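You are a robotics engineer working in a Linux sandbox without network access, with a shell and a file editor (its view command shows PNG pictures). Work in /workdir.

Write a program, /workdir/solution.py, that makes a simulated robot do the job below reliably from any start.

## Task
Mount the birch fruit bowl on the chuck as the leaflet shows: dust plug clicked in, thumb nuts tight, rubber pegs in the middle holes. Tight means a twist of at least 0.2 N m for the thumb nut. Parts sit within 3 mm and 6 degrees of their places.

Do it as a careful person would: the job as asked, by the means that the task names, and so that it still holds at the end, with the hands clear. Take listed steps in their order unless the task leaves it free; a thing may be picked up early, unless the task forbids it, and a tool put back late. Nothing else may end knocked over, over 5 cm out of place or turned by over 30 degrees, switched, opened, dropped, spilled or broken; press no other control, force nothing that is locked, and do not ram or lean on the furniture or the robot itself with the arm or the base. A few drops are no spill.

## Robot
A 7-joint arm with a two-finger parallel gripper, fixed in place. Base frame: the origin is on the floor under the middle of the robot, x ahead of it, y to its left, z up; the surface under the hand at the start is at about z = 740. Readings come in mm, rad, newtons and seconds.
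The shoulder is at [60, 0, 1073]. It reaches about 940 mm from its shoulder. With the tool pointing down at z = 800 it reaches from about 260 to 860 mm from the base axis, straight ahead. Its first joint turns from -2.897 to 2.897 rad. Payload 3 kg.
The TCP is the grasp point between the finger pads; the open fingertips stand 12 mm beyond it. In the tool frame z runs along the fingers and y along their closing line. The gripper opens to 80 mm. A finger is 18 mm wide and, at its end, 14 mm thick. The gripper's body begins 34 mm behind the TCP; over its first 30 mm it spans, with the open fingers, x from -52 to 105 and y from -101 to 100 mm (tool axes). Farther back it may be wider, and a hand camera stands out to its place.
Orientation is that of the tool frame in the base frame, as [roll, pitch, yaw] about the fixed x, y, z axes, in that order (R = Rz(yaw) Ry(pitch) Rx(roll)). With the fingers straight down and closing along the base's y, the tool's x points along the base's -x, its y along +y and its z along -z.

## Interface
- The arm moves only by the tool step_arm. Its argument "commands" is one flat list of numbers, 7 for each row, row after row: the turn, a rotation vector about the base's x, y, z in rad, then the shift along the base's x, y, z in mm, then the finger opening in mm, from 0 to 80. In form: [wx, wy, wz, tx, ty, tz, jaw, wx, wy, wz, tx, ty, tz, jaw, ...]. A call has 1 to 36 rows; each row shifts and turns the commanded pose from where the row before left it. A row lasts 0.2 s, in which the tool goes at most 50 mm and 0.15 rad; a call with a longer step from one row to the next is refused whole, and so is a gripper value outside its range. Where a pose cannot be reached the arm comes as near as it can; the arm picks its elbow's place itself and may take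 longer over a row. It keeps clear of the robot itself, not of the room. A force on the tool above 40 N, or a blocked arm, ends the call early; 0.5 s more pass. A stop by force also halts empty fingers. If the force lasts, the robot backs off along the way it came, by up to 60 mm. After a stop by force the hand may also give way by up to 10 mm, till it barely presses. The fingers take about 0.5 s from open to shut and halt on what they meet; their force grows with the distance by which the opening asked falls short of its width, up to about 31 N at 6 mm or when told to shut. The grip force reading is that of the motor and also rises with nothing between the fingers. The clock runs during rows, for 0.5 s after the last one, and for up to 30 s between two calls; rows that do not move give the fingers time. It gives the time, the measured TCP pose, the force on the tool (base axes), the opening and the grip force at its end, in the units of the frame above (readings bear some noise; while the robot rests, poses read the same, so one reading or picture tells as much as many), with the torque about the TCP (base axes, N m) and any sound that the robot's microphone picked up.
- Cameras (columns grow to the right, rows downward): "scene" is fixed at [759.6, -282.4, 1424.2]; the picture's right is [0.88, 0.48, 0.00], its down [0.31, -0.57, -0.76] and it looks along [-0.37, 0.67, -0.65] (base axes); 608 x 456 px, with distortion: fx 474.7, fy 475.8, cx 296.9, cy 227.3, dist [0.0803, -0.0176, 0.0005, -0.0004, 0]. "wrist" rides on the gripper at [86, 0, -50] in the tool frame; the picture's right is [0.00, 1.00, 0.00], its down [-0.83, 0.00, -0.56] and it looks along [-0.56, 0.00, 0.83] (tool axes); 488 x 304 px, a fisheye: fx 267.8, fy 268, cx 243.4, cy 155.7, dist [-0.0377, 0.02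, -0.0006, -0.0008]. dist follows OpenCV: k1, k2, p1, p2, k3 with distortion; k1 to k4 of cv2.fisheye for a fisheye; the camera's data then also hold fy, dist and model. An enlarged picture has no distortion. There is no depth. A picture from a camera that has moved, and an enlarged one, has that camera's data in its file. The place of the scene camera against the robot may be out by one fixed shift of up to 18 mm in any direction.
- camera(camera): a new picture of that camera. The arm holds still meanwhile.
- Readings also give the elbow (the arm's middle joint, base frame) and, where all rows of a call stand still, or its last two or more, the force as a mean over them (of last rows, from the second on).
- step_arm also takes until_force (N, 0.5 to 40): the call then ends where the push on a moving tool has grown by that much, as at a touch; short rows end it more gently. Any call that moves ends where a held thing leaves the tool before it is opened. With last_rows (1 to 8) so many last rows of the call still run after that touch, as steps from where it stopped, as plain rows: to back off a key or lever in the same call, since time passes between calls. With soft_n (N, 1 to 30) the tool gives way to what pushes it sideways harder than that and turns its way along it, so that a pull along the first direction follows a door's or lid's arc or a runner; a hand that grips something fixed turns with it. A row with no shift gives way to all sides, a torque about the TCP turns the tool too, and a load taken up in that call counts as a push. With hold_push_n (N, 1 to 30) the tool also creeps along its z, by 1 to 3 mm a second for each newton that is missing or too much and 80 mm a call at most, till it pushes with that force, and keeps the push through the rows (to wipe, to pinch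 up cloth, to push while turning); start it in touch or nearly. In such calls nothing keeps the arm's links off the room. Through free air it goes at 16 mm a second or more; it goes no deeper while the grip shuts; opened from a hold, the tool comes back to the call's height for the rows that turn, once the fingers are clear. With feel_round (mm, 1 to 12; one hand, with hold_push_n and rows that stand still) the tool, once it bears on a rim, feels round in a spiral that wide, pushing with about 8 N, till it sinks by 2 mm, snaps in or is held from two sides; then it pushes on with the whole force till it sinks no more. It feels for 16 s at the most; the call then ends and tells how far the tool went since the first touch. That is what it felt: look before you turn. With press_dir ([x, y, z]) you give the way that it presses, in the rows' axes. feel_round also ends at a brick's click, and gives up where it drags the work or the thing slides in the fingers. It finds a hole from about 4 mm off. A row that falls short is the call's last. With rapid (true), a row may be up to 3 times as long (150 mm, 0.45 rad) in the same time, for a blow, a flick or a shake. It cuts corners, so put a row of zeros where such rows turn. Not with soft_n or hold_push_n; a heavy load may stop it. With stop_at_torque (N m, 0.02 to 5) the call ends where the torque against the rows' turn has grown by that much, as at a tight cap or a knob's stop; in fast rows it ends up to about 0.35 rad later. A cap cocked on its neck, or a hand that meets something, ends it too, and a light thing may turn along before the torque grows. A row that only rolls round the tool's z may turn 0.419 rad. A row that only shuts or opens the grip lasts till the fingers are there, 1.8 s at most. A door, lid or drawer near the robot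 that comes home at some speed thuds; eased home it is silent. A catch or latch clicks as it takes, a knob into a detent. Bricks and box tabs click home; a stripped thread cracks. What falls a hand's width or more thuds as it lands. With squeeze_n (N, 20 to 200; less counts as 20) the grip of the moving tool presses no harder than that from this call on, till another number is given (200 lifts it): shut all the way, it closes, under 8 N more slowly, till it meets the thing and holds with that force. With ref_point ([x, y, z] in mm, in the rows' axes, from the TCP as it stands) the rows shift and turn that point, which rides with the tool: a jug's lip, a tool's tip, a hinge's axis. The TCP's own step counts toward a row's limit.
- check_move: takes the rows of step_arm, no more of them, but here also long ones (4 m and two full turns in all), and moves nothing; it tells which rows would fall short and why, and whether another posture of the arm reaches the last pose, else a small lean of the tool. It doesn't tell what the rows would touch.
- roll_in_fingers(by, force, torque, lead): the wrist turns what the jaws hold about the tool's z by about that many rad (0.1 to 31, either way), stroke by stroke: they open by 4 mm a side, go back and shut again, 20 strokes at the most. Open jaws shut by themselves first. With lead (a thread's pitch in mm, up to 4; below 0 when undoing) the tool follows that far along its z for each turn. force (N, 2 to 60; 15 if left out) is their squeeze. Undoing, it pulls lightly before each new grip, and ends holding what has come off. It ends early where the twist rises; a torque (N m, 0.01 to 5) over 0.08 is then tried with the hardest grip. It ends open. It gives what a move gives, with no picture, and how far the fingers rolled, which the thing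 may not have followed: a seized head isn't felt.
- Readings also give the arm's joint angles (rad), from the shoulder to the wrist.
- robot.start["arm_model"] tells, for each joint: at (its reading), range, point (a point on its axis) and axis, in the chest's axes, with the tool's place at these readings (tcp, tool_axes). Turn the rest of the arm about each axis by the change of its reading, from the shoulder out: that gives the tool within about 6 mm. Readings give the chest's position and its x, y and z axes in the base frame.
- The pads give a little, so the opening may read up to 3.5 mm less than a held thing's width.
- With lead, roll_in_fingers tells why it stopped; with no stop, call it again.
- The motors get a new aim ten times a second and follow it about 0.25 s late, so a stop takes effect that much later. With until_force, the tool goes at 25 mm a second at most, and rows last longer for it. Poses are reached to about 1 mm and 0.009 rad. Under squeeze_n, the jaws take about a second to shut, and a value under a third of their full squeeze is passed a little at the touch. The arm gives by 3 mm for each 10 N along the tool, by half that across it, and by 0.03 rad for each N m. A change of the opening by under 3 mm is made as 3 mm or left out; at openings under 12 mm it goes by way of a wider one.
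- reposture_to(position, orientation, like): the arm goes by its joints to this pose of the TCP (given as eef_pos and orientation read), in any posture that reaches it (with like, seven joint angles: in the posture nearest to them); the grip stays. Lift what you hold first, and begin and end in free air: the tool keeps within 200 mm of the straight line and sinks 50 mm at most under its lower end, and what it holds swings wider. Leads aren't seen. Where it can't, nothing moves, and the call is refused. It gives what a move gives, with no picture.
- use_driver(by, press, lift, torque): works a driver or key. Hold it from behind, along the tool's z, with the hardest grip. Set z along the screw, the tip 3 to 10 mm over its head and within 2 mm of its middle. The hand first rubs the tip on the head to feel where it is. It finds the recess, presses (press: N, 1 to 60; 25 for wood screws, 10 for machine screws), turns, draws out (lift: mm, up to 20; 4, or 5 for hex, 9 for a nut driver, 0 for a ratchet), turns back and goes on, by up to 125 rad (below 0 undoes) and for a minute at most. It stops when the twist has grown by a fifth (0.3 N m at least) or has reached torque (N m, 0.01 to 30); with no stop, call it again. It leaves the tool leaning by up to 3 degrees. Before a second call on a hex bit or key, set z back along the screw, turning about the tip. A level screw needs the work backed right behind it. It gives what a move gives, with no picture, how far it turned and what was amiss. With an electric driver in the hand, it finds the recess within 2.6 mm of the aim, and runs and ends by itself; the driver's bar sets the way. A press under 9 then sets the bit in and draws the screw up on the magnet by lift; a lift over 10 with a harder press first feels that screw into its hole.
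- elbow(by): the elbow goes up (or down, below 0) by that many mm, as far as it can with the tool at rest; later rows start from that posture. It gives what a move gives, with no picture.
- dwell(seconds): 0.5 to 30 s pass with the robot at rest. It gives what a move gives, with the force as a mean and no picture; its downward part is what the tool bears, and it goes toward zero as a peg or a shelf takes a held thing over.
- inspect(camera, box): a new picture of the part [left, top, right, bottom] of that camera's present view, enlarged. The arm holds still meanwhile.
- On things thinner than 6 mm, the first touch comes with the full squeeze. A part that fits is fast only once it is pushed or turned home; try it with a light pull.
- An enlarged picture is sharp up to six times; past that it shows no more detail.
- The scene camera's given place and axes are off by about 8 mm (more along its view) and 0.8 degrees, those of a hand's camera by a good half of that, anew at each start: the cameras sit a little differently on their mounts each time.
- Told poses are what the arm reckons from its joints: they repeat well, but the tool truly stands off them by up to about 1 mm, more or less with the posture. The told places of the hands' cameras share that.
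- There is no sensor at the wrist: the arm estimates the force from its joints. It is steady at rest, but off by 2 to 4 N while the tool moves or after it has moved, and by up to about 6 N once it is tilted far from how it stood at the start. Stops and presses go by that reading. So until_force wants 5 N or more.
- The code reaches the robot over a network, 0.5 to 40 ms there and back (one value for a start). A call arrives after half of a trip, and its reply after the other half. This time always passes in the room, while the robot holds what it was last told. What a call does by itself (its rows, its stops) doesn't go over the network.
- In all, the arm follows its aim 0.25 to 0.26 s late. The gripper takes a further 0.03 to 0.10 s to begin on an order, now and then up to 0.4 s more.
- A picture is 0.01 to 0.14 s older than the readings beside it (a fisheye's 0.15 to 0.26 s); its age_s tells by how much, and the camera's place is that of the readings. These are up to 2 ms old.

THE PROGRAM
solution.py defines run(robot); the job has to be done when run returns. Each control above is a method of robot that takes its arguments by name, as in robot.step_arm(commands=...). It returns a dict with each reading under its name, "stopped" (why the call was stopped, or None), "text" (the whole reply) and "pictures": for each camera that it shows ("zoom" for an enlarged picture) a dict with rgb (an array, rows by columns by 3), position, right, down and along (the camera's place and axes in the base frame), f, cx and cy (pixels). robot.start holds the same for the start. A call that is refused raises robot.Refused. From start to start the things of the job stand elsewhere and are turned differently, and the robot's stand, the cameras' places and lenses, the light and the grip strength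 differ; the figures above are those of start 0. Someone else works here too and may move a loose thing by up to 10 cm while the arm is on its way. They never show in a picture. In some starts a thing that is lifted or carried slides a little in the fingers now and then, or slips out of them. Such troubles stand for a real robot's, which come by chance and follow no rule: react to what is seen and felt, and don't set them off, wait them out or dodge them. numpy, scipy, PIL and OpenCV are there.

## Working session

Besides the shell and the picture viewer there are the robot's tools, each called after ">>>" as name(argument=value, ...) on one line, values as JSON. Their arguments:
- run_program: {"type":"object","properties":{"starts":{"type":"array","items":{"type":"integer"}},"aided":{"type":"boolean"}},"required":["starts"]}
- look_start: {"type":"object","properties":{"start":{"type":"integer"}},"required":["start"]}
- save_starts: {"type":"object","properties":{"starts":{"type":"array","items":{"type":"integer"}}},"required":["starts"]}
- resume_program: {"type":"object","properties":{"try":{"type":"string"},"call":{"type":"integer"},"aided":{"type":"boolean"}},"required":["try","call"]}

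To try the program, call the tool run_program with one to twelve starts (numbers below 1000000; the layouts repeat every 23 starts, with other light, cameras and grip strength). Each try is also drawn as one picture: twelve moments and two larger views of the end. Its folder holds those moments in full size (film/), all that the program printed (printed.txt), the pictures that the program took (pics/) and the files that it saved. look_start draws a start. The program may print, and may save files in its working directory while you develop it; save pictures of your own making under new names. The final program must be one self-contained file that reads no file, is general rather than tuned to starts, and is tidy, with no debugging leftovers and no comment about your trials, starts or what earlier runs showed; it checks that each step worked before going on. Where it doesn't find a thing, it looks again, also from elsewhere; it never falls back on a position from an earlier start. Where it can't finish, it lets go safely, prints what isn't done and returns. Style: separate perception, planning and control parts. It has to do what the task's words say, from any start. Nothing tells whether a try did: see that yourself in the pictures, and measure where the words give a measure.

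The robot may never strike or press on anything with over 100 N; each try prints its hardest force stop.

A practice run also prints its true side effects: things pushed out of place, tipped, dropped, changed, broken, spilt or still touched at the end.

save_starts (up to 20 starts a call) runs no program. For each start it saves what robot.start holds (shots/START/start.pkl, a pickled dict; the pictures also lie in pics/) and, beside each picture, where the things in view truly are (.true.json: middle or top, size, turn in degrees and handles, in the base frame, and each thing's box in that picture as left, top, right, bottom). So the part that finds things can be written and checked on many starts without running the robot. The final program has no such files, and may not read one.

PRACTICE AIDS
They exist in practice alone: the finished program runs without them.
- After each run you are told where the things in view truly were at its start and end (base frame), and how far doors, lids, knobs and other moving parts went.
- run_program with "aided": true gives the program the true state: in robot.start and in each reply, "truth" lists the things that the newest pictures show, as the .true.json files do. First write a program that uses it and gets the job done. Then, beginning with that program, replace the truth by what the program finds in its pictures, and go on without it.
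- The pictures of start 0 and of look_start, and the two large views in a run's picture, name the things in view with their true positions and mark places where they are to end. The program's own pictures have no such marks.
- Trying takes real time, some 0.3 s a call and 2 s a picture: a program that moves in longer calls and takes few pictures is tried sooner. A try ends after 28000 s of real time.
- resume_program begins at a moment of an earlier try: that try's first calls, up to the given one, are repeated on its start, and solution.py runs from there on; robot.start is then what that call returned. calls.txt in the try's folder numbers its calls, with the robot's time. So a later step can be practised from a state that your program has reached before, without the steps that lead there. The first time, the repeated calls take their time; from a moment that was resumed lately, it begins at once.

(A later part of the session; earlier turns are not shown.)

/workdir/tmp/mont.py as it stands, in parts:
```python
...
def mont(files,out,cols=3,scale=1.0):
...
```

```bash
cd /workdir && cat src/50_plan.py src/60_arm.py dev.py solution.py tr.sh; ls runs
```

```text
# ============================================================================
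# Planning
# ============================================================================

def wrist_angle(pose):
    """The tool's heading against its bearing from the shoulder, on the branch that the wrist can reach."""
    return wrap(pose.heading - bearing(pose.p - SHOULDER) - WRIST_MIDDLE) + WRIST_MIDDLE


def within_reach(pose, spare=0.0):
    """Whether the arm can hold the tool there with its elbow up and its joints off their ends."""
    along, outward = pose.R[:, 2], unit((pose.p - SHOULDER) * [1, 1, 0])
    wrist = pose([0.0, 0.0, -WRIST_BACK]) - WRIST_ASIDE * unit(outward - along * (outward @ along))
    sideways = abs(np.cross(outward, along)[2])
    return (ARM_FOLDED + spare < np.linalg.norm(wrist - SHOULDER) < ARM_STRETCHED - spare
            and abs(wrist_angle(pose) - WRIST_MIDDLE) < WRIST_SWING - 1.5 * sideways)


def between(start, goal, step):
    """Poses along the straight line to the goal; the wrist turns the way round that its range allows."""
    swing = wrist_angle(goal) - wrist_angle(start) + wrap(bearing(goal.p - SHOULDER) - bearing(start.p - SHOULDER))
    tip = Rotation.from_matrix(turn(-UP * swing) @ goal.R @ start.R.T).as_rotvec()
    count = int(max(1, np.ceil(np.linalg.norm(goal.p - start.p) / step),
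                    np.ceil((abs(swing) + np.linalg.norm(tip)) / 0.14)))
    return [Pose(start.p + (goal.p - start.p) * t, turn(UP * swing * t) @ turn(tip * t) @ start.R)
            for t in np.arange(1, count + 1) / count]
# ============================================================================
# Control: the arm, its gripper and its cameras
# ============================================================================

class Arm:
    """Moves the tool by measured poses and keeps the latest readings."""

    def __init__(self, robot):
        self.robot = robot
        self.reading = robot.start
        self.opening = 80.0
        self.mount = Pose()
        self.at_rest = True
        self.asked = self.pose
        self.first_view = View(robot.camera(camera="wrist")["pictures"]["wrist"])
        self.told_lens = self.pose.inverse() @ self.first_view.told

    @property
    def pose(self):
        return Pose(self.reading["eef_pos"], Rotation.from_euler("xyz", self.reading["orientation"]).as_matrix())

    @property
    def width(self):
        return self.reading["width"]

    @property
    def force(self):
        return np.array(self.reading.get("mean force", self.reading["contact_force"]), float)

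    def run(self, steps, **options):
        """Runs rows of (turn, shift). Returns why they ended early, or None."""
        rows = [[*map(float, step), float(self.opening)] for step in steps]
        for first in range(0, len(rows), 36):
            self.reading = self.robot.step_arm(commands=sum(rows[first:first + 36], []), **options)
            self.at_rest = not np.any(rows[-1][:6])
            if "out of reach" in self.reading["text"]:
                return "out of reach"
            if self.reading["stopped"]:
                return self.reading["stopped"]
        return None

    def move(self, *goals, step=40.0, rest=1, **options):
        """Goes through the poses on straight lines, `step` mm a row."""
        poses = [self.pose]
        if np.linalg.norm(poses[0].turn_to(self.asked)) < WRIST_PLAY:
            poses = [Pose(poses[0].p, self.asked.R)]
        for goal in goals:
            poses += between(poses[-1], goal, step)
        self.asked = poses[-1]
        steps = [np.r_[a.turn_to(b), b.p - a.p] for a, b in zip(poses, poses[1:])]
        return self.run(steps + [np.zeros(6)] * rest, **options)

    def shift(self, offset, step=40.0, rest=0, **options):
        count = max(1, int(np.ceil(np.linalg.norm(offset) / step)))
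        return self.run([np.r_[0, 0, 0, np.asarray(offset, float) / count]] * count + [np.zeros(6)] * rest, **options)

    def wait(self, rows=2, **options):
        return self.run([np.zeros(6)] * rows, **options)

    def grip(self, opening, **options):
        self.opening = opening
        self.wait(2, **options)

    def look(self, points=None):
        """A picture from the hand, enlarged to hold the points if any are given."""
        if not self.at_rest:
            self.wait(1)
        if points is None:
            picture = self.robot.camera(camera="wrist")["pictures"]["wrist"]
        else:
            picture = self.robot.inspect(camera="wrist", box=self.box_round(points))["pictures"]["zoom"]
        margin = box(*[(-1.2, 1.2)] * 3)
        return View(picture, self.mount, [self.pose((solid[:, None] + margin).reshape(-1, 3)) for solid in fingers(self.width)])

    def box_round(self, points):
        view = self.preview()
        pixels, size = view.project(points), np.array(view.rgb.shape[1::-1])
        low, high = np.clip(pixels.min(axis=0), 0, size), np.clip(pixels.max(axis=0), 0, size)
        half = np.maximum(high - low, 60) / 2
        middle = np.clip((low + high) / 2, half, size - half)
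        return [int(round(v)) for v in (*(middle - half), *(middle + half))]

    def preview(self):
        """The hand camera's present place and lens, without taking a picture."""
        view = copy.copy(self.first_view)
        view.camera = self.pose @ self.lens
        return view

    @property
    def lens(self):
        """The hand camera's pose in the tool frame."""
        return self.told_lens @ self.mount

    def aimed_at(self, point, heading, distance, pitch=0.0):
        """The tool pose that has the point in the middle of the hand camera's picture."""
        pose = Pose.tool((0, 0, 0), heading, pitch)
        return Pose(np.asarray(point, float) - (pose @ self.lens)([0.0, 0.0, distance]), pose.R)

import sys, pickle, numpy as np
sys.path.insert(0,'/workdir')
from prog import *
np.set_printoptions(suppress=True,linewidth=200,precision=2)
STD=('t','eef_pos','orientation','contact_force','wrist_torque','width','grip_force','joint angles','stopped','text','truth','pictures','elbow','chest position','chest axes','arm_model',"joints allow a turn about the tool's z of")
class Spy:
    def __init__(s,robot,verbose=True):
        s.r=robot; s.start=robot.start; s.Refused=robot.Refused; s.log=[]; s.tag=''; s.extra=None; s.last=robot.start; s.n=0; s.f=open('trace.txt','w'); s.truth=robot.start.get('truth')
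    def __getattr__(s,name):
        def call(**k):
            r=getattr(s.r,name)(**k); s.n+=1
            if 'truth' in r: s.truth=r['truth']
            if 'eef_pos' in r:
                s.last=r
                o={a:b for a,b in k.items() if a!='commands'}
                if 'commands' in k:
                    c=np.reshape(k['commands'],(-1,7)); o=f"{len(c)}r d={c[:,3:6].sum(0).round(1).tolist()} j={c[-1,6]:.0f} {o or ''}"
                ex=[l for l in r['text'].split('\n') if l.split(':')[0] not in STD]
                print(s.n,name,o,'-> t',r['t'],r['eef_pos'],r['orientation'],'F',r['contact_force'],'T',r['wrist_torque'],'w',r['width'],r['grip_force'],'q7',r['joint angles'][6],ex or '',file=s.f,flush=True)
            else: print(s.n,name,k if name!='check_move' else r['text'],file=s.f,flush=True)
            for n,p in r.get('pictures',{}).items():
                s.log.append(dict(n=s.n,extra=s.extra,tag=s.tag,pic=p,cam=k.get('camera'),st={a:s.last[a] for a in STD[:8]},truth=r.get('truth')))
            return r
        return call
    def note(s,*a): print('#',*a,file=s.f,flush=True)
    def save(s): pickle.dump(s.log,open('log.pkl','wb'))
def cal0():
    p,R,cp,cy=pickle.load(open('/workdir/tmp/cal0.pkl','rb')); return Pose(p,R),Pose.level(cp,cy)
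def cube(c,h): return np.array(c,float)+np.array(list(itertools.product((-h,h),repeat=3)))
def side(v,c,xr,zr,res,grid=5):
    c=np.array(c,float); d=unit((c-v.camera.p)*[1,1,0]); e=np.cross(d,UP)
    X,Z=np.meshgrid(np.arange(xr[0],xr[1],res),np.arange(zr[1],zr[0],-res))
    im=v.sample(v.rgb,v.project(c+X[...,None]*e+Z[...,None]*UP))[...,::-1].astype(np.uint8).copy()
    for x in np.arange(np.ceil(xr[0]/grid)*grid,xr[1],grid):
        for z in np.arange(np.ceil(zr[0]/grid)*grid,zr[1],grid): cv2.circle(im,(int(round((x-xr[0])/res)),int(round((zr[1]-z)/res))),1 if x and z else 2,(0,255,0),-1)
    return im
def bgr(l): return np.ascontiguousarray((l['pic']['rgb'] if isinstance(l,dict) else l.rgb)[...,::-1]).astype(np.uint8)
sys.path.insert(0,'/workdir/tmp')
from mont import mont

def tool_of(l):
    st=l['st']; return Pose(st['eef_pos'],Rotation.from_euler('xyz',st['orientation']).as_matrix())
def view_of(l,mount=Pose()):
    if l['cam']=='scene': return View(l['pic'])
    T=tool_of(l); margin=box(*[(-1.2,1.2)]*3)
    return View(l['pic'],mount,[T((s[:,None]+margin).reshape(-1,3)) for s in fingers(l['st']['width'])])
def draw(v,shape,pose,im=None,col=(0,255,0),k=1):
    im=bgr(v).copy() if im is None else im
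    p,n=shape.outline(v,pose)
    for q in v.project(pose(p)): cv2.circle(im,(int(round(q[0]*k)),int(round(q[1]*k))),0 if k<2 else 1,col,-1)
    return im
import sys; sys.path.insert(0,'/workdir')
from dev import *
def run(robot):
    s=Spy(robot); a=Arm(s)
    try:
        f=find_chuck(View(robot.start['pictures']['scene']),740)[0]; C=f.pose; C.p[2]=822; b=bearing(C.p-SHOULDER)
        s.tag='first'; g=a.aimed_at(C.p,b,330,0.2); a.move(g); f=find_chuck(a.look(),740)[0]; C=f.pose; s.note(C.p,f.support); C.p[2]=822
        views=[]; s.tag='chuck'
        for k,h in enumerate((-1.57,0,1.57,3.14)):
            two=[Pose.tool(C.p+UP*60,b+h),a.aimed_at(C.p,b+h,230,0.4)]
            for g in (two if k%2 else two[::-1]):
                if not within_reach(g): s.note('skip'); continue
                a.move(g); views.append(a.look(C(ring(95,0))))
        a.mount,C=calibrate(views,C); print(a.mount.p,Rotation.from_matrix(a.mount.R).as_rotvec()*1000,C.p,C.yaw)
        s.extra=dict(mount=(a.mount.p,a.mount.R),chuck=(C.p,C.yaw))
        a.move(Pose.tool(C.p+UP*230,b+3.14)); a.move(Pose.tool(C.p+UP*230,b))
        s.tag='survey'
        for r,offs in ((500,(-0.1,-0.55)),(720,(-0.6,-0.2,0.2,0.6)),(500,(0.75,0.33))):
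            for o in offs:
                p=SHOULDER*[1,1,0]+polar(r,b+o,740)
                for pitch,back in ((0.3,0),(0.15,0),(0,0),(-0.15,0)):
                    g=a.aimed_at(p,b+o,390/np.cos(0.59-pitch),pitch)
                    if within_reach(g): break
                s.note(g.p,pitch); a.move(g)
                if abs(a.reading['joint angles'][2])>0.5: a.reading=s.elbow(by=150)
                a.look()
        s.tag='leaflet'
        for o in (0.15,-0.15):
            g=Pose.tool(SHOULDER*[1,1,0]+polar(apart(C.p,SHOULDER)-40,b+o,1030),b,-0.3); a.move(g); a.look(C.p+polar(260,b,60)+cube((0,0,0),150))
    finally: s.save()
#!/bin/bash
# usage: tr.sh [run] ; compact trace
R=${1:-$(ls -d runs/* | tail -1)}
grep -v ' inspect \| camera ' $R/trace.txt | sed -e 's/step_arm //; s/the force on the tool changed by as much as was asked[^"]*/FORCE/; s/, /,/g; s/ q7 [-0-9.]*//' | cut -c1-${W:-230}
002_start0
003_start0
004_start0
005_start0
006_start0
007_start0
008_start0
009_start0
010_start0
011_start0
012_start0
013_start0
014_start0
015_start0
016_start23
016_start24
016_start26
017_start26
017_start27
017_start29
017_start30
017_start33
017_start34
```

```bash
cd /workdir && cat t_det.py t_cal.py t_obs.py; ls shots shots/0 shots/0/pics start0/pics; nproc; free -g
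```

```text
from dev import *
import glob,time,sys
def true_parts(L):
    T={}
    for l in L:
        for t in l['truth'] or []:
            c=np.array(t['centre'],float)
            if 'plate' in t['name']: c=c-polar(71,np.radians(t['yaw']))
            T[(t['name'].split()[-1],*np.round(c[:2]/10))]=(t['name'].split()[-1],c)
    return list(T.values())
if __name__=='__main__':
  for r in sorted(glob.glob('runs/01[67]*')):
    L=pickle.load(open(r+'/log.pkl','rb')); T=true_parts(L); L=[l for l in L if l['tag']=='survey']
    if not L: continue
    m=Pose(*L[0]['extra']['mount']); C=Pose.level(*L[0]['extra']['chuck']); t0=time.time(); print(r)
    bl=[C(lathe((60,-82),(60,-4)))]+[C(Pose.level((0,0,0),a)(box((0,89),(-13,13),(-22,0)))) for a in QUARTERS]
    for kind in KINDS:
        F=[f for l in L for f in find_parts(view_of(l,m),kind,740,bl)]
        tt=[c for n,c in T if n in kind.name]; out=[]
        for c in tt:
            near=[f for f in F if apart(f.pose.p,c)<10]; out.append(f"{len(near)}:{max([f.support for f in near],default=0):.2f}/{max([apart(f.pose.p,c) for f in near],default=0):.1f}")
        print('  ',kind.name[-4:],' '.join(out),'| extra',[(f.pose.p[:2].round().astype(int).tolist(),round(f.support,2)) for f in F if all(apart(f.pose.p,c)>=10 for c in tt)][:7])
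    print('   t',round(time.time()-t0,1))
from dev import *
import glob,time
for k in range(12):
    s=pickle.load(open(f'shots/{k}/start.pkl','rb')); print(k,[(f.pose.p.round().tolist(),round(f.support,2)) for f in find_chuck(View(s['pictures']['scene']),822)][:2],end=' ')
print()
for r in sorted(glob.glob('runs/01[67]*')):
    L=pickle.load(open(r+'/log.pkl','rb'))
    if len(L)<3: continue
    t=time.time(); F=find_chuck(view_of(L[1]),822); C=F[0].pose; C.p[2]=822
    m,C=calibrate([view_of(l) for l in L if l['tag']=='chuck'],C); print(r,round(F[0].support,2),m.p,Rotation.from_matrix(m.R).as_rotvec()*1000,C.p,round(C.yaw,4),round(time.time()-t,1))
from dev import *
import glob,time
ims=[]
for r in sorted(glob.glob('runs/01[67]*')):
    L=pickle.load(open(r+'/log.pkl','rb'))
    S=[l for l in L if l['tag']=='survey']
    if not S: continue
    C=Pose.level(*S[0]['extra']['chuck'])
    m,C=calibrate([view_of(l) for l in L if l['tag'] in('chuck','survey','first')],C); print(r,m.p,Rotation.from_matrix(m.R).as_rotvec()*1000,C.p,round(C.yaw,4))
    t=time.time(); B=find_leaflet([view_of(l,m) for l in L if l['tag']=='leaflet'],740); t1=time.time()
    n=unit(np.cross(B[1]-B[0],B[2]-B[0])); print('   leaflet w',apart(B[0],B[2]).round(),'lean',np.degrees(np.arcsin(abs(n[2]))).round(1),'az',np.degrees(bearing(B[2]-B[0])).round(1),'dist',abs(np.cross(unit(B[2]-B[0]),C.p-B[0])[2]).round())
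    V=[view_of(l,m) for l in S]; P=find_clutter(V,740,C.p); print('   clutter',len(P),round(t1-t,1),round(time.time()-t1,1))
    im=np.zeros((420,420,3),np.uint8); px=lambda p:((p[...,:2]-C.p[:2])/3+210).astype(int)
    for p in P[np.argsort(P[:,2])]:
        h=p[2]-740; cv2.circle(im,tuple(px(p).tolist()),1,(0,160,0) if h<35 else (0,255,255) if h<60 else (0,128,255) if h<85 else (0,0,255),-1)
    cv2.polylines(im,[px(B[[0,1,3,2]]).astype(np.int32)],True,(255,255,255)); cv2.circle(im,(210,210),42,(255,128,0))
    ims.append(im[::-1].copy())
    v=V[4]; j=bgr(v).copy(); e=np.concatenate([np.linspace(B[a],B[b],30) for a,b in((0,1),(1,3),(3,2),(2,0))]); cv2.polylines(j,[v.project(e).astype(np.int32)],True,(0,255,0)); ims.append(cv2.resize(j,(420,262)))
mont(ims,'tmp/m.png',4)
shots:
0
1
10
11
2
3
4
5
6
7
8
9

shots/0:
pics
start.pkl

shots/0/pics:
000_scene.json
000_scene.png
000_scene.true.json
000_wrist.json
000_wrist.png
000_wrist.true.json

start0/pics:
000_scene.json
000_scene.png
000_wrist.json
000_wrist.png
2
               total        used        free      shared  buff/cache   available
Mem:               3           0           3           0           0           3
Swap:              0           0           0
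```

View /workdir/start0/pics/000_scene.png

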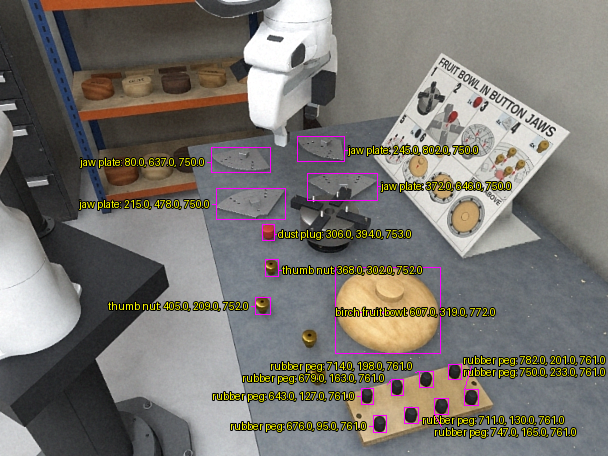

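```bash
cd /workdir && cat tmp/mont.py && python3 - <<'P'
from dev import *
ims=[]
for k in range(12):
    s=pickle.load(open(f'shots/{k}/start.pkl','rb')); ims.append(cv2.resize(np.ascontiguousarray(s['pictures']['scene']['rgb'][...,::-1]),(486,364)))
mont(ims,'tmp/m.png',4)
P
python3 t_det.py
```

```text
import sys,cv2,numpy as np
def mont(files,out,cols=3,scale=1.0):
    ims=[cv2.imread(f) if isinstance(f,str) else f for f in files]
    ims=[cv2.resize(i,None,fx=scale,fy=scale,interpolation=cv2.INTER_AREA if scale<1 else cv2.INTER_CUBIC) for i in ims]
    h=max(i.shape[0] for i in ims); w=max(i.shape[1] for i in ims)
    rows=(len(ims)+cols-1)//cols
    M=np.zeros((rows*h,cols*w,3),np.uint8)
    for k,i in enumerate(ims):
        r,c=divmod(k,cols); M[r*h:r*h+i.shape[0],c*w:c*w+i.shape[1]]=i
    cv2.imwrite(out,M)
if __name__=='__main__':
    mont(sys.argv[4:],sys.argv[1],int(sys.argv[2]),float(sys.argv[3]))
runs/016_start23
   plug 4:0.99/2.0 | extra []
   late 4:1.00/3.3 6:1.00/3.5 3:1.00/4.8 4:1.00/4.8 | extra [([991, -122], 0.52), ([-367, 590], 0.46)]
    nut 4:0.71/3.1 3:0.75/2.9 | extra [([514, 183], 0.55), ([559, 126], 0.57), ([518, 184], 0.7), ([563, 125], 0.66), ([561, 126], 0.69), ([516, 185], 0.6), ([560, 127], 0.53)]
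    peg 4:0.99/1.6 2:1.00/1.1 4:1.00/2.2 3:0.94/1.0 4:0.97/2.4 4:1.00/2.1 4:1.00/3.3 4:0.97/2.4 | extra []
   bowl 6:1.00/3.2 | extra []
   t 23.8
runs/016_start24
   plug 4:1.00/2.8 | extra []
   late 4:1.00/4.4 6:1.00/4.3 4:1.00/5.6 5:1.00/5.7 | extra [([576, 624], 0.47), ([572, 623], 0.46)]
    nut 6:0.71/3.3 6:0.71/4.4 | extra [([561, 56], 0.52), ([502, 72], 0.51), ([503, 73], 0.67), ([563, 56], 0.7), ([561, 54], 0.82), ([561, 59], 0.49), ([502, 74], 0.55)]
    peg 4:0.99/2.7 2:0.77/3.4 4:0.79/3.8 3:0.76/2.8 4:0.85/3.9 4:0.77/3.0 3:0.86/1.8 2:0.86/1.5 | extra []
   bowl 6:1.00/3.2 | extra []
   t 23.2
runs/017_start27
   plug 3:0.93/2.9 | extra []
   late 3:1.00/1.4 6:1.00/2.1 4:1.00/3.2 3:1.00/1.1 | extra [([787, -326], 0.46)]
    nut 2:0.71/3.5 4:0.70/2.4 | extra [([457, -257], 0.51), ([461, -258], 0.65), ([377, -273], 0.73), ([457, -257], 0.57), ([376, -272], 0.48)]
    peg 4:1.00/2.1 2:0.99/2.2 4:1.00/2.4 4:0.89/3.0 4:0.96/3.0 4:0.90/3.3 3:0.95/2.5 4:0.93/3.8 | extra []
   bowl 6:1.00/3.0 | extra []
   t 23.6
runs/017_start29
   plug 0:0.00/0.0 | extra [([994, 235], 0.52), ([867, -253], 0.53)]
   late 2:1.00/2.0 6:1.00/4.6 4:1.00/2.9 5:1.00/2.9 | extra []
    nut 3:0.69/4.6 3:0.74/3.4 | extra [([384, -129], 0.67), ([316, -207], 0.7), ([384, -124], 0.67), ([315, -206], 0.71), ([927, -174], 0.54), ([958, -111], 0.51), ([886, -141], 0.75)]
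    peg 3:1.00/2.1 2:1.00/2.1 4:1.00/2.6 2:1.00/2.7 4:1.00/2.4 3:1.00/2.7 4:1.00/3.0 4:1.00/3.1 | extra []
   bowl 6:1.00/3.7 | extra []
   t 22.6
runs/017_start30
   plug 4:0.95/3.7 | extra [([1031, -231], 0.45)]
   late 6:1.00/6.2 4:1.00/3.7 3:1.00/9.3 4:1.00/8.0 | extra []
    nut 7:0.83/4.4 7:0.83/6.0 | extra [([576, 270], 0.61), ([688, 88], 0.85), ([573, 271], 0.6), ([684, 90], 0.69), ([572, 274], 0.69), ([684, 89], 0.84), ([576, 269], 0.78)]
    peg 4:1.00/4.5 3:1.00/2.5 4:1.00/4.1 4:1.00/5.4 2:1.00/2.1 2:1.00/2.4 2:1.00/2.1 2:1.00/2.4 | extra []
   bowl 6:1.00/5.3 | extra []
   t 22.5
runs/017_start34
   plug 3:0.91/2.1 | extra []
   late 4:1.00/2.3 7:1.00/3.0 2:1.00/2.5 5:1.00/1.7 | extra [([384, 778], 0.46)]
    nut 4:0.70/5.7 3:0.76/2.5 | extra [([440, 161], 0.55), ([461, 103], 0.56), ([441, 161], 0.77), ([464, 102], 0.76), ([440, 161], 0.57)]
    peg 3:0.88/2.0 3:0.75/1.1 4:0.90/2.5 4:0.79/2.4 4:0.90/2.1 4:0.80/1.9 4:0.93/2.1 4:0.84/2.3 | extra [([441, 418], 0.52)]
   bowl 5:1.00/2.2 | extra []
   t 24.8
```

View /workdir/tmp/m.png

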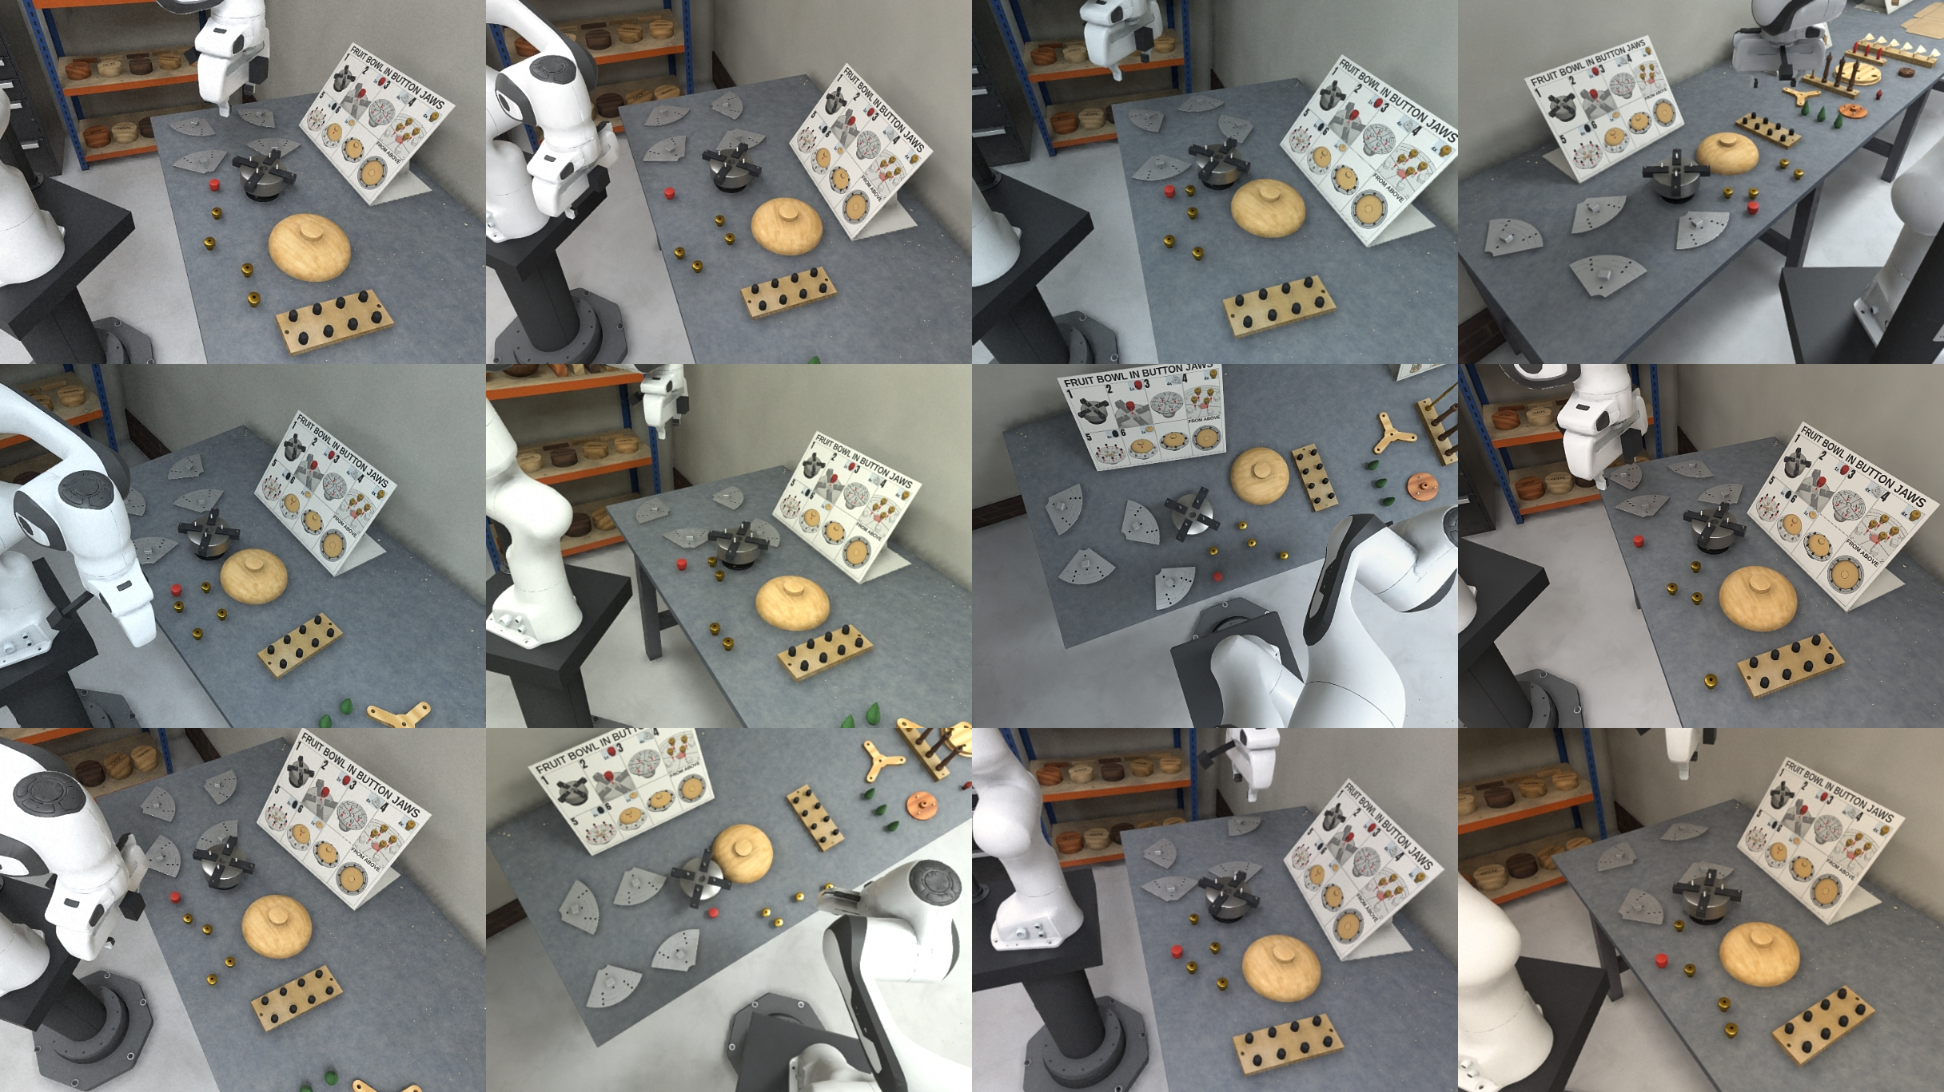

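```bash
cd /workdir && ls runs/014_start0 runs/015_start0; W=170 ./tr.sh runs/014_start0 | head -40; echo; W=170 ./tr.sh runs/015_start0 | head -30; grep -h "grip_force\|grip" start0/pics/000_wrist.json | head
```

```text
runs/014_start0:
calls.txt
film
film.png
log.pkl
pics
printed.txt
solution.py
trace.txt

runs/015_start0:
calls.txt
film
film.png
log.pkl
pics
printed.txt
solution.py
trace.txt
2 9r d=[0.0,0.0,0.0] j=33  -> t 80.3 [386.7,452.4,862.1] [3.141,-0.002,0.85] F [-0.8,0.0,1.4] T [-0.07,-0.22,0.02] w 33.4 0.1 
3 13r d=[0.0,0.0,-0.5] j=0 {'stop_at_torque': 0.2} -> t 84.4 [385.9,452.6,861.4] [3.141,-0.002,2.529] F [-1.2,-0.7,2.0] T [0.16,-0.2,-0.02] w 24.3 31.4 
4 13r d=[0.0,0.0,0.0] j=33  -> t 87.5 [386.5,453.1,863.2] [3.14,-0.003,0.851] F [-1.6,-1.0,1.7] T [0.08,-0.25,-0.07] w 32.7 0.1 
5 13r d=[0.0,0.0,-0.5] j=0 {'stop_at_torque': 0.2} -> t 92.8 [385.7,452.7,862.4] [-3.14,0.0,2.526] F [-3.9,-2.3,0.5] T [-0.04,-0.34,-0.08] w 24.3 31.0 
6 13r d=[0.0,0.0,0.0] j=33  -> t 96.2 [385.6,452.5,863.3] [3.14,-0.004,0.85] F [-1.5,-1.8,0.0] T [0.15,-0.28,-0.08] w 33.4 0.1 
7 13r d=[0.0,0.0,-0.5] j=0 {'stop_at_torque': 0.2} -> t 101.5 [385.9,452.5,862.8] [3.14,0.0,2.531] F [-1.6,0.5,1.2] T [-0.02,-0.24,-0.09] w 24.3 30.5 
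8 13r d=[0.0,0.0,0.0] j=33  -> t 105.3 [386.2,452.3,862.7] [-3.141,-0.004,0.845] F [-1.3,-1.2,1.0] T [-0.02,-0.17,-0.03] w 32.7 0.1 
9 13r d=[0.0,0.0,-0.5] j=0 {'stop_at_torque': 0.2} -> t 109.4 [385.8,452.7,862.2] [-3.14,0.0,2.527] F [-3.2,-1.9,1.2] T [-0.03,-0.21,0.12] w 24.3 31.0 
10 13r d=[0.0,0.0,0.0] j=33  -> t 112.7 [387.0,452.8,862.7] [3.14,-0.004,0.852] F [-1.7,0.9,1.5] T [-0.19,-0.23,-0.09] w 32.7 0.1 
11 13r d=[0.0,0.0,-0.5] j=0 {'stop_at_torque': 0.2} -> t 117.6 [385.5,453.0,862.0] [-3.139,-0.002,2.524] F [-5.6,-2.4,0.9] T [0.02,-0.39,-0.02] w 24.3 30.6 
12 13r d=[0.0,0.0,0.0] j=33  -> t 121.0 [386.7,452.6,862.7] [3.138,0.002,0.855] F [-1.4,-0.4,1.1] T [0.03,-0.22,-0.04] w 32.7 0.0 
13 13r d=[0.0,0.0,-0.5] j=0 {'stop_at_torque': 0.2} -> t 124.7 [385.8,452.7,861.6] [3.14,-0.005,2.526] F [-3.5,-2.8,0.1] T [0.11,-0.36,-0.17] w 24.7 31.1 
14 13r d=[0.0,0.0,0.0] j=33  -> t 128.0 [386.9,453.2,862.6] [3.14,-0.004,0.852] F [-1.2,-0.9,1.4] T [0.08,-0.18,-0.08] w 32.7 0.1 
15 13r d=[0.0,0.0,-0.5] j=0 {'stop_at_torque': 0.2} -> t 132.9 [385.5,453.0,861.9] [-3.14,-0.001,2.522] F [-4.0,-3.1,1.1] T [0.11,-0.31,-0.14] w 24.3 31.0 
16 13r d=[0.0,0.0,0.0] j=33  -> t 136.4 [386.0,453.2,862.5] [3.138,0.0,0.854] F [-1.9,-0.2,0.6] T [0.06,-0.37,0.02] w 33.4 0.1 
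17 13r d=[0.0,0.0,-0.5] j=0 {'stop_at_torque': 0.2} -> t 139.7 [385.7,452.8,862.0] [3.138,-0.003,2.526] F [-4.0,-1.8,0.6] T [0.07,-0.22,-0.03] w 24.3 30.1 
18 13r d=[0.0,0.0,0.0] j=33  -> t 143.0 [386.4,453.4,862.7] [3.138,0.004,0.852] F [-1.8,-0.6,1.5] T [0.05,-0.28,-0.06] w 33.4 0.1 
19 13r d=[0.0,0.0,-0.5] j=0 {'stop_at_torque': 0.2} -> t 144.6 [386.3,452.4,862.1] [3.138,-0.004,-0.021] F [-2.0,0.1,0.4] T [-0.18,-0.18,-0.01] w 24.3 30.9 ['stopped in r
# [([386.0,453.0,843.0],-17.0)]
21 3r d=[0.0,0.0,0.0] j=0  -> t 145.7 [386.3,452.4,862.2] [3.138,-0.004,-0.021] F [-3.4,0.7,0.6] T [-0.22,-0.17,-0.04] w 24.3 30.7 ['mean force: [-3.03,0.69,0.47]']
22 5r d=[0.0,0.0,0.0] j=0  -> t 147.2 [386.3,452.4,862.2] [3.138,-0.003,-0.119] F [-1.2,0.9,1.0] T [-0.35,-0.17,-0.11] w 24.3 30.7 ['mean force: [-1.52,1.11,0.79]']
# [([386.0,453.0,842.0],-22.0)]
24 5r d=[0.0,0.0,0.0] j=0  -> t 148.7 [386.2,452.4,862.2] [3.138,-0.004,-0.216] F [-1.2,-0.7,1.2] T [0.03,-0.18,0.16] w 24.3 30.6 ['mean force: [-0.74,0.18,0.97]']
# [([386.0,453.0,842.0],-26.0)]
26 5r d=[0.0,0.0,0.0] j=0  -> t 150.2 [386.5,452.3,862.2] [3.138,-0.004,-0.314] F [-1.7,-1.0,2.0] T [0.15,-0.35,0.22] w 24.3 30.5 ['mean force: [-1.14,0.26,1.58]']
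# [([386.0,453.0,842.0],-28.0)]
28 5r d=[0.0,0.0,0.0] j=0  -> t 151.7 [386.1,452.4,862.1] [3.136,-0.001,-0.412] F [-4.9,-3.0,2.3] T [-0.01,-0.32,0.26] w 24.3 30.8 ['mean force: [-4.24,-1.82,1.64]']
# [([386.0,453.0,842.0],-30.0)]
30 5r d=[0.0,0.0,0.0] j=0  -> t 153.2 [386.8,452.0,862.1] [-3.14,-0.007,-0.517] F [-0.1,0.5,0.7] T [0.23,-0.3,0.03] w 24.3 31.0 ['mean force: [-0.5,-0.37,0.87]']
# [([386.0,453.0,842.0],-30.0)]
32 5r d=[0.0,0.0,0.0] j=0  -> t 154.7 [386.3,452.3,862.2] [3.14,-0.004,-0.618] F [-1.5,0.7,0.3] T [0.09,-0.21,0.01] w 24.3 31.3 ['mean force: [-1.24,0.63,0.57]']
# [([386.0,453.0,842.0],-30.0)]
34 5r d=[0.0,0.0,0.0] j=0  -> t 156.3 [386.5,452.1,862.1] [3.14,-0.004,-0.718] F [-2.2,-0.2,2.8] T [-0.16,-0.23,-0.06] w 24.3 31.2 ['mean force: [-1.77,0.45,1.65]']
# [([386.0,453.0,842.0],-30.0)]
36 5r d=[0.0,0.0,0.0] j=0  -> t 157.8 [386.1,452.4,862.1] [3.14,-0.004,-0.815] F [-1.7,-0.2,1.5] T [-0.08,-0.06,0.07] w 24.3 30.7 ['mean force: [-1.32,0.44,0.6]']
# [([386.0,453.0,842.0],-30.0)]
38 5r d=[0.0,0.0,0.0] j=0  -> t 159.3 [386.5,451.9,862.1] [3.138,-0.003,-0.913] F [-1.4,-0.6,0.3] T [-0.12,-0.1,0.03] w 23.9 31.3 ['mean force: [-1.8,-0.35,0.43]']
# [([386.0,453.0,842.0],-30.0)]
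40 5r d=[0.0,0.0,0.0] j=0  -> t 160.8 [386.1,452.5,862.1] [3.14,-0.004,-1.014] F [-1.3,-0.3,0.1] T [0.17,-0.42,0.04] w 23.9 30.9 ['mean force: [-1.1,-0.16,0.17]']
# [([386.0,453.0,842.0],-31.0)]

2 4r d=[0.0,0.0,-5.2] j=33  -> t 144.3 [386.3,453.3,857.7] [3.138,0.003,0.843] F [-1.2,0.0,2.5] T [0.05,-0.27,0.16] w 33.4 0.1 ['mean force: [-1.23,0.07,2.46]']
3 2r d=[0.0,0.0,0.0] j=0  -> t 145.4 [386.7,453.0,857.7] [3.138,0.004,0.841] F [0.6,-1.6,2.0] T [0.02,-0.19,0.1] w 24.3 30.9 ['mean force: [-0.14,-0.92,2.22]']
5 2r d=[0.0,0.0,0.0] j=0  -> t 146.3 [386.7,452.9,857.7] [3.14,0.004,0.777] F [-0.4,0.3,0.8] T [-0.08,-0.16,0.06] w 24.3 30.9 
7 2r d=[0.0,0.0,0.0] j=0  -> t 147.2 [386.7,452.9,857.7] [3.14,-0.003,0.703] F [-1.4,0.6,0.3] T [-0.04,-0.26,0.12] w 24.3 31.3 
9 2r d=[0.0,0.0,0.0] j=0  -> t 148.1 [386.7,452.9,857.7] [3.14,-0.004,0.633] F [-0.4,-0.1,0.7] T [-0.04,-0.21,0.16] w 24.3 31.6 
11 2r d=[0.0,0.0,0.0] j=0  -> t 149.0 [386.7,452.8,857.7] [3.14,-0.003,0.562] F [-0.4,-2.9,1.4] T [0.1,-0.2,0.13] w 24.3 30.6 
13 2r d=[0.0,0.0,0.0] j=0  -> t 149.9 [386.7,452.8,857.7] [3.14,-0.003,0.494] F [-1.8,-0.6,2.1] T [0.13,-0.24,0.11] w 24.3 31.4 
15 2r d=[0.0,0.0,0.0] j=0  -> t 150.8 [386.7,452.8,857.7] [3.14,-0.003,0.425] F [-1.2,-0.9,1.2] T [0.11,-0.29,0.11] w 24.3 30.6 
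17 2r d=[0.0,0.0,0.0] j=0  -> t 151.7 [386.6,452.5,857.5] [3.14,-0.002,0.353] F [-0.8,-4.0,1.0] T [0.12,-0.22,0.06] w 24.3 31.1 
19 2r d=[0.0,0.0,0.0] j=0  -> t 152.6 [386.6,452.5,857.5] [3.14,-0.002,0.285] F [-0.5,-3.4,0.9] T [0.19,-0.17,0.03] w 24.3 31.2 
21 2r d=[0.0,0.0,0.0] j=0  -> t 153.6 [386.6,452.5,857.5] [3.14,-0.002,0.21] F [-0.3,-4.0,0.4] T [0.19,-0.33,0.04] w 24.3 31.2 
23 2r d=[0.0,0.0,0.0] j=0  -> t 154.5 [386.6,452.4,857.5] [3.14,-0.002,0.138] F [-1.0,-2.0,0.9] T [-0.09,-0.23,0.05] w 24.3 31.0 
25 2r d=[0.0,0.0,0.0] j=0  -> t 155.4 [386.6,452.4,857.5] [3.14,-0.002,0.075] F [0.1,-1.4,1.0] T [-0.29,-0.25,0.15] w 24.3 30.1 
27 2r d=[0.0,0.0,0.0] j=0  -> t 156.3 [386.6,452.4,857.5] [3.138,-0.002,0.009] F [-0.1,-5.5,2.9] T [0.22,-0.25,0.22] w 24.3 30.6 
29 2r d=[0.0,0.0,0.0] j=0  -> t 157.2 [385.9,452.2,857.7] [3.138,-0.001,-0.059] F [-0.5,-3.8,1.4] T [0.2,-0.15,0.22] w 24.3 30.8 
31 2r d=[0.0,0.0,0.0] j=0  -> t 158.1 [385.9,452.3,857.6] [3.137,0.0,-0.136] F [0.0,-3.2,1.6] T [-0.06,-0.15,0.22] w 24.3 31.0 
33 2r d=[0.0,0.0,0.0] j=0  -> t 159.0 [386.1,452.2,857.6] [3.138,0.002,-0.204] F [1.3,-3.2,1.0] T [-0.1,-0.12,0.13] w 24.3 31.4 
35 2r d=[0.0,0.0,0.0] j=0  -> t 159.9 [385.9,452.3,857.6] [3.137,0.002,-0.267] F [-2.2,-2.4,1.2] T [0.03,-0.18,0.16] w 24.7 31.4 
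37 2r d=[0.0,0.0,0.0] j=0  -> t 160.8 [385.9,452.3,857.6] [3.138,-0.005,-0.337] F [0.1,-3.9,1.3] T [-0.03,-0.16,0.26] w 24.7 30.8 
39 2r d=[0.0,0.0,0.0] j=0  -> t 161.7 [385.9,452.3,857.6] [3.14,0.0,-0.41] F [-2.0,-2.9,0.1] T [0.14,-0.27,0.22] w 24.7 30.6 
41 2r d=[0.0,0.0,0.0] j=0  -> t 162.7 [386.2,452.2,857.5] [3.138,0.002,-0.48] F [-2.0,-3.8,1.6] T [0.07,-0.01,0.22] w 24.7 31.0 
43 2r d=[0.0,0.0,0.0] j=0  -> t 163.6 [386.0,452.2,857.5] [3.138,0.002,-0.555] F [-3.4,-3.2,0.7] T [0.28,-0.31,0.1] w 25.1 30.6 
45 2r d=[0.0,0.0,0.0] j=0  -> t 164.5 [386.1,452.2,857.5] [3.136,0.002,-0.625] F [-2.6,-3.0,1.1] T [-0.07,-0.17,0.13] w 24.7 31.6 
47 2r d=[0.0,0.0,0.0] j=0  -> t 165.4 [386.1,452.2,857.5] [3.142,-0.002,-0.7] F [-2.0,-2.8,0.6] T [0.1,-0.36,0.01] w 24.7 31.2 
49 2r d=[0.0,0.0,0.0] j=0  -> t 166.3 [385.8,452.5,857.5] [3.138,-0.002,-0.759] F [-4.0,-3.1,1.0] T [0.05,-0.41,0.19] w 24.7 31.2 
51 2r d=[0.0,0.0,0.0] j=0  -> t 167.2 [386.0,452.4,857.5] [3.136,-0.002,-0.827] F [-4.1,-1.6,1.8] T [-0.03,-0.49,0.2] w 24.3 30.3 
53 2r d=[0.0,0.0,0.0] j=0  -> t 168.1 [385.7,452.6,857.5] [3.137,-0.003,-0.796] F [-4.2,-1.6,2.7] T [-0.13,-0.25,-0.13] w 24.3 31.6 
55 2r d=[0.0,0.0,0.0] j=0  -> t 169.0 [385.5,453.1,857.2] [3.138,-0.005,-0.745] F [-4.4,-2.5,2.6] T [0.02,-0.37,-0.21] w 24.7 30.8 
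57 2r d=[0.0,0.0,0.0] j=0  -> t 169.9 [385.5,452.9,857.2] [3.136,-0.004,-0.695] F [-5.0,0.1,1.4] T [0.14,-0.27,-0.25] w 24.7 30.9 
59 2r d=[0.0,0.0,0.0] j=0  -> t 170.8 [385.5,452.9,857.2] [3.136,-0.003,-0.646] F [-3.9,-2.1,1.0] T [0.07,-0.25,-0.25] w 24.7 30.7 
```

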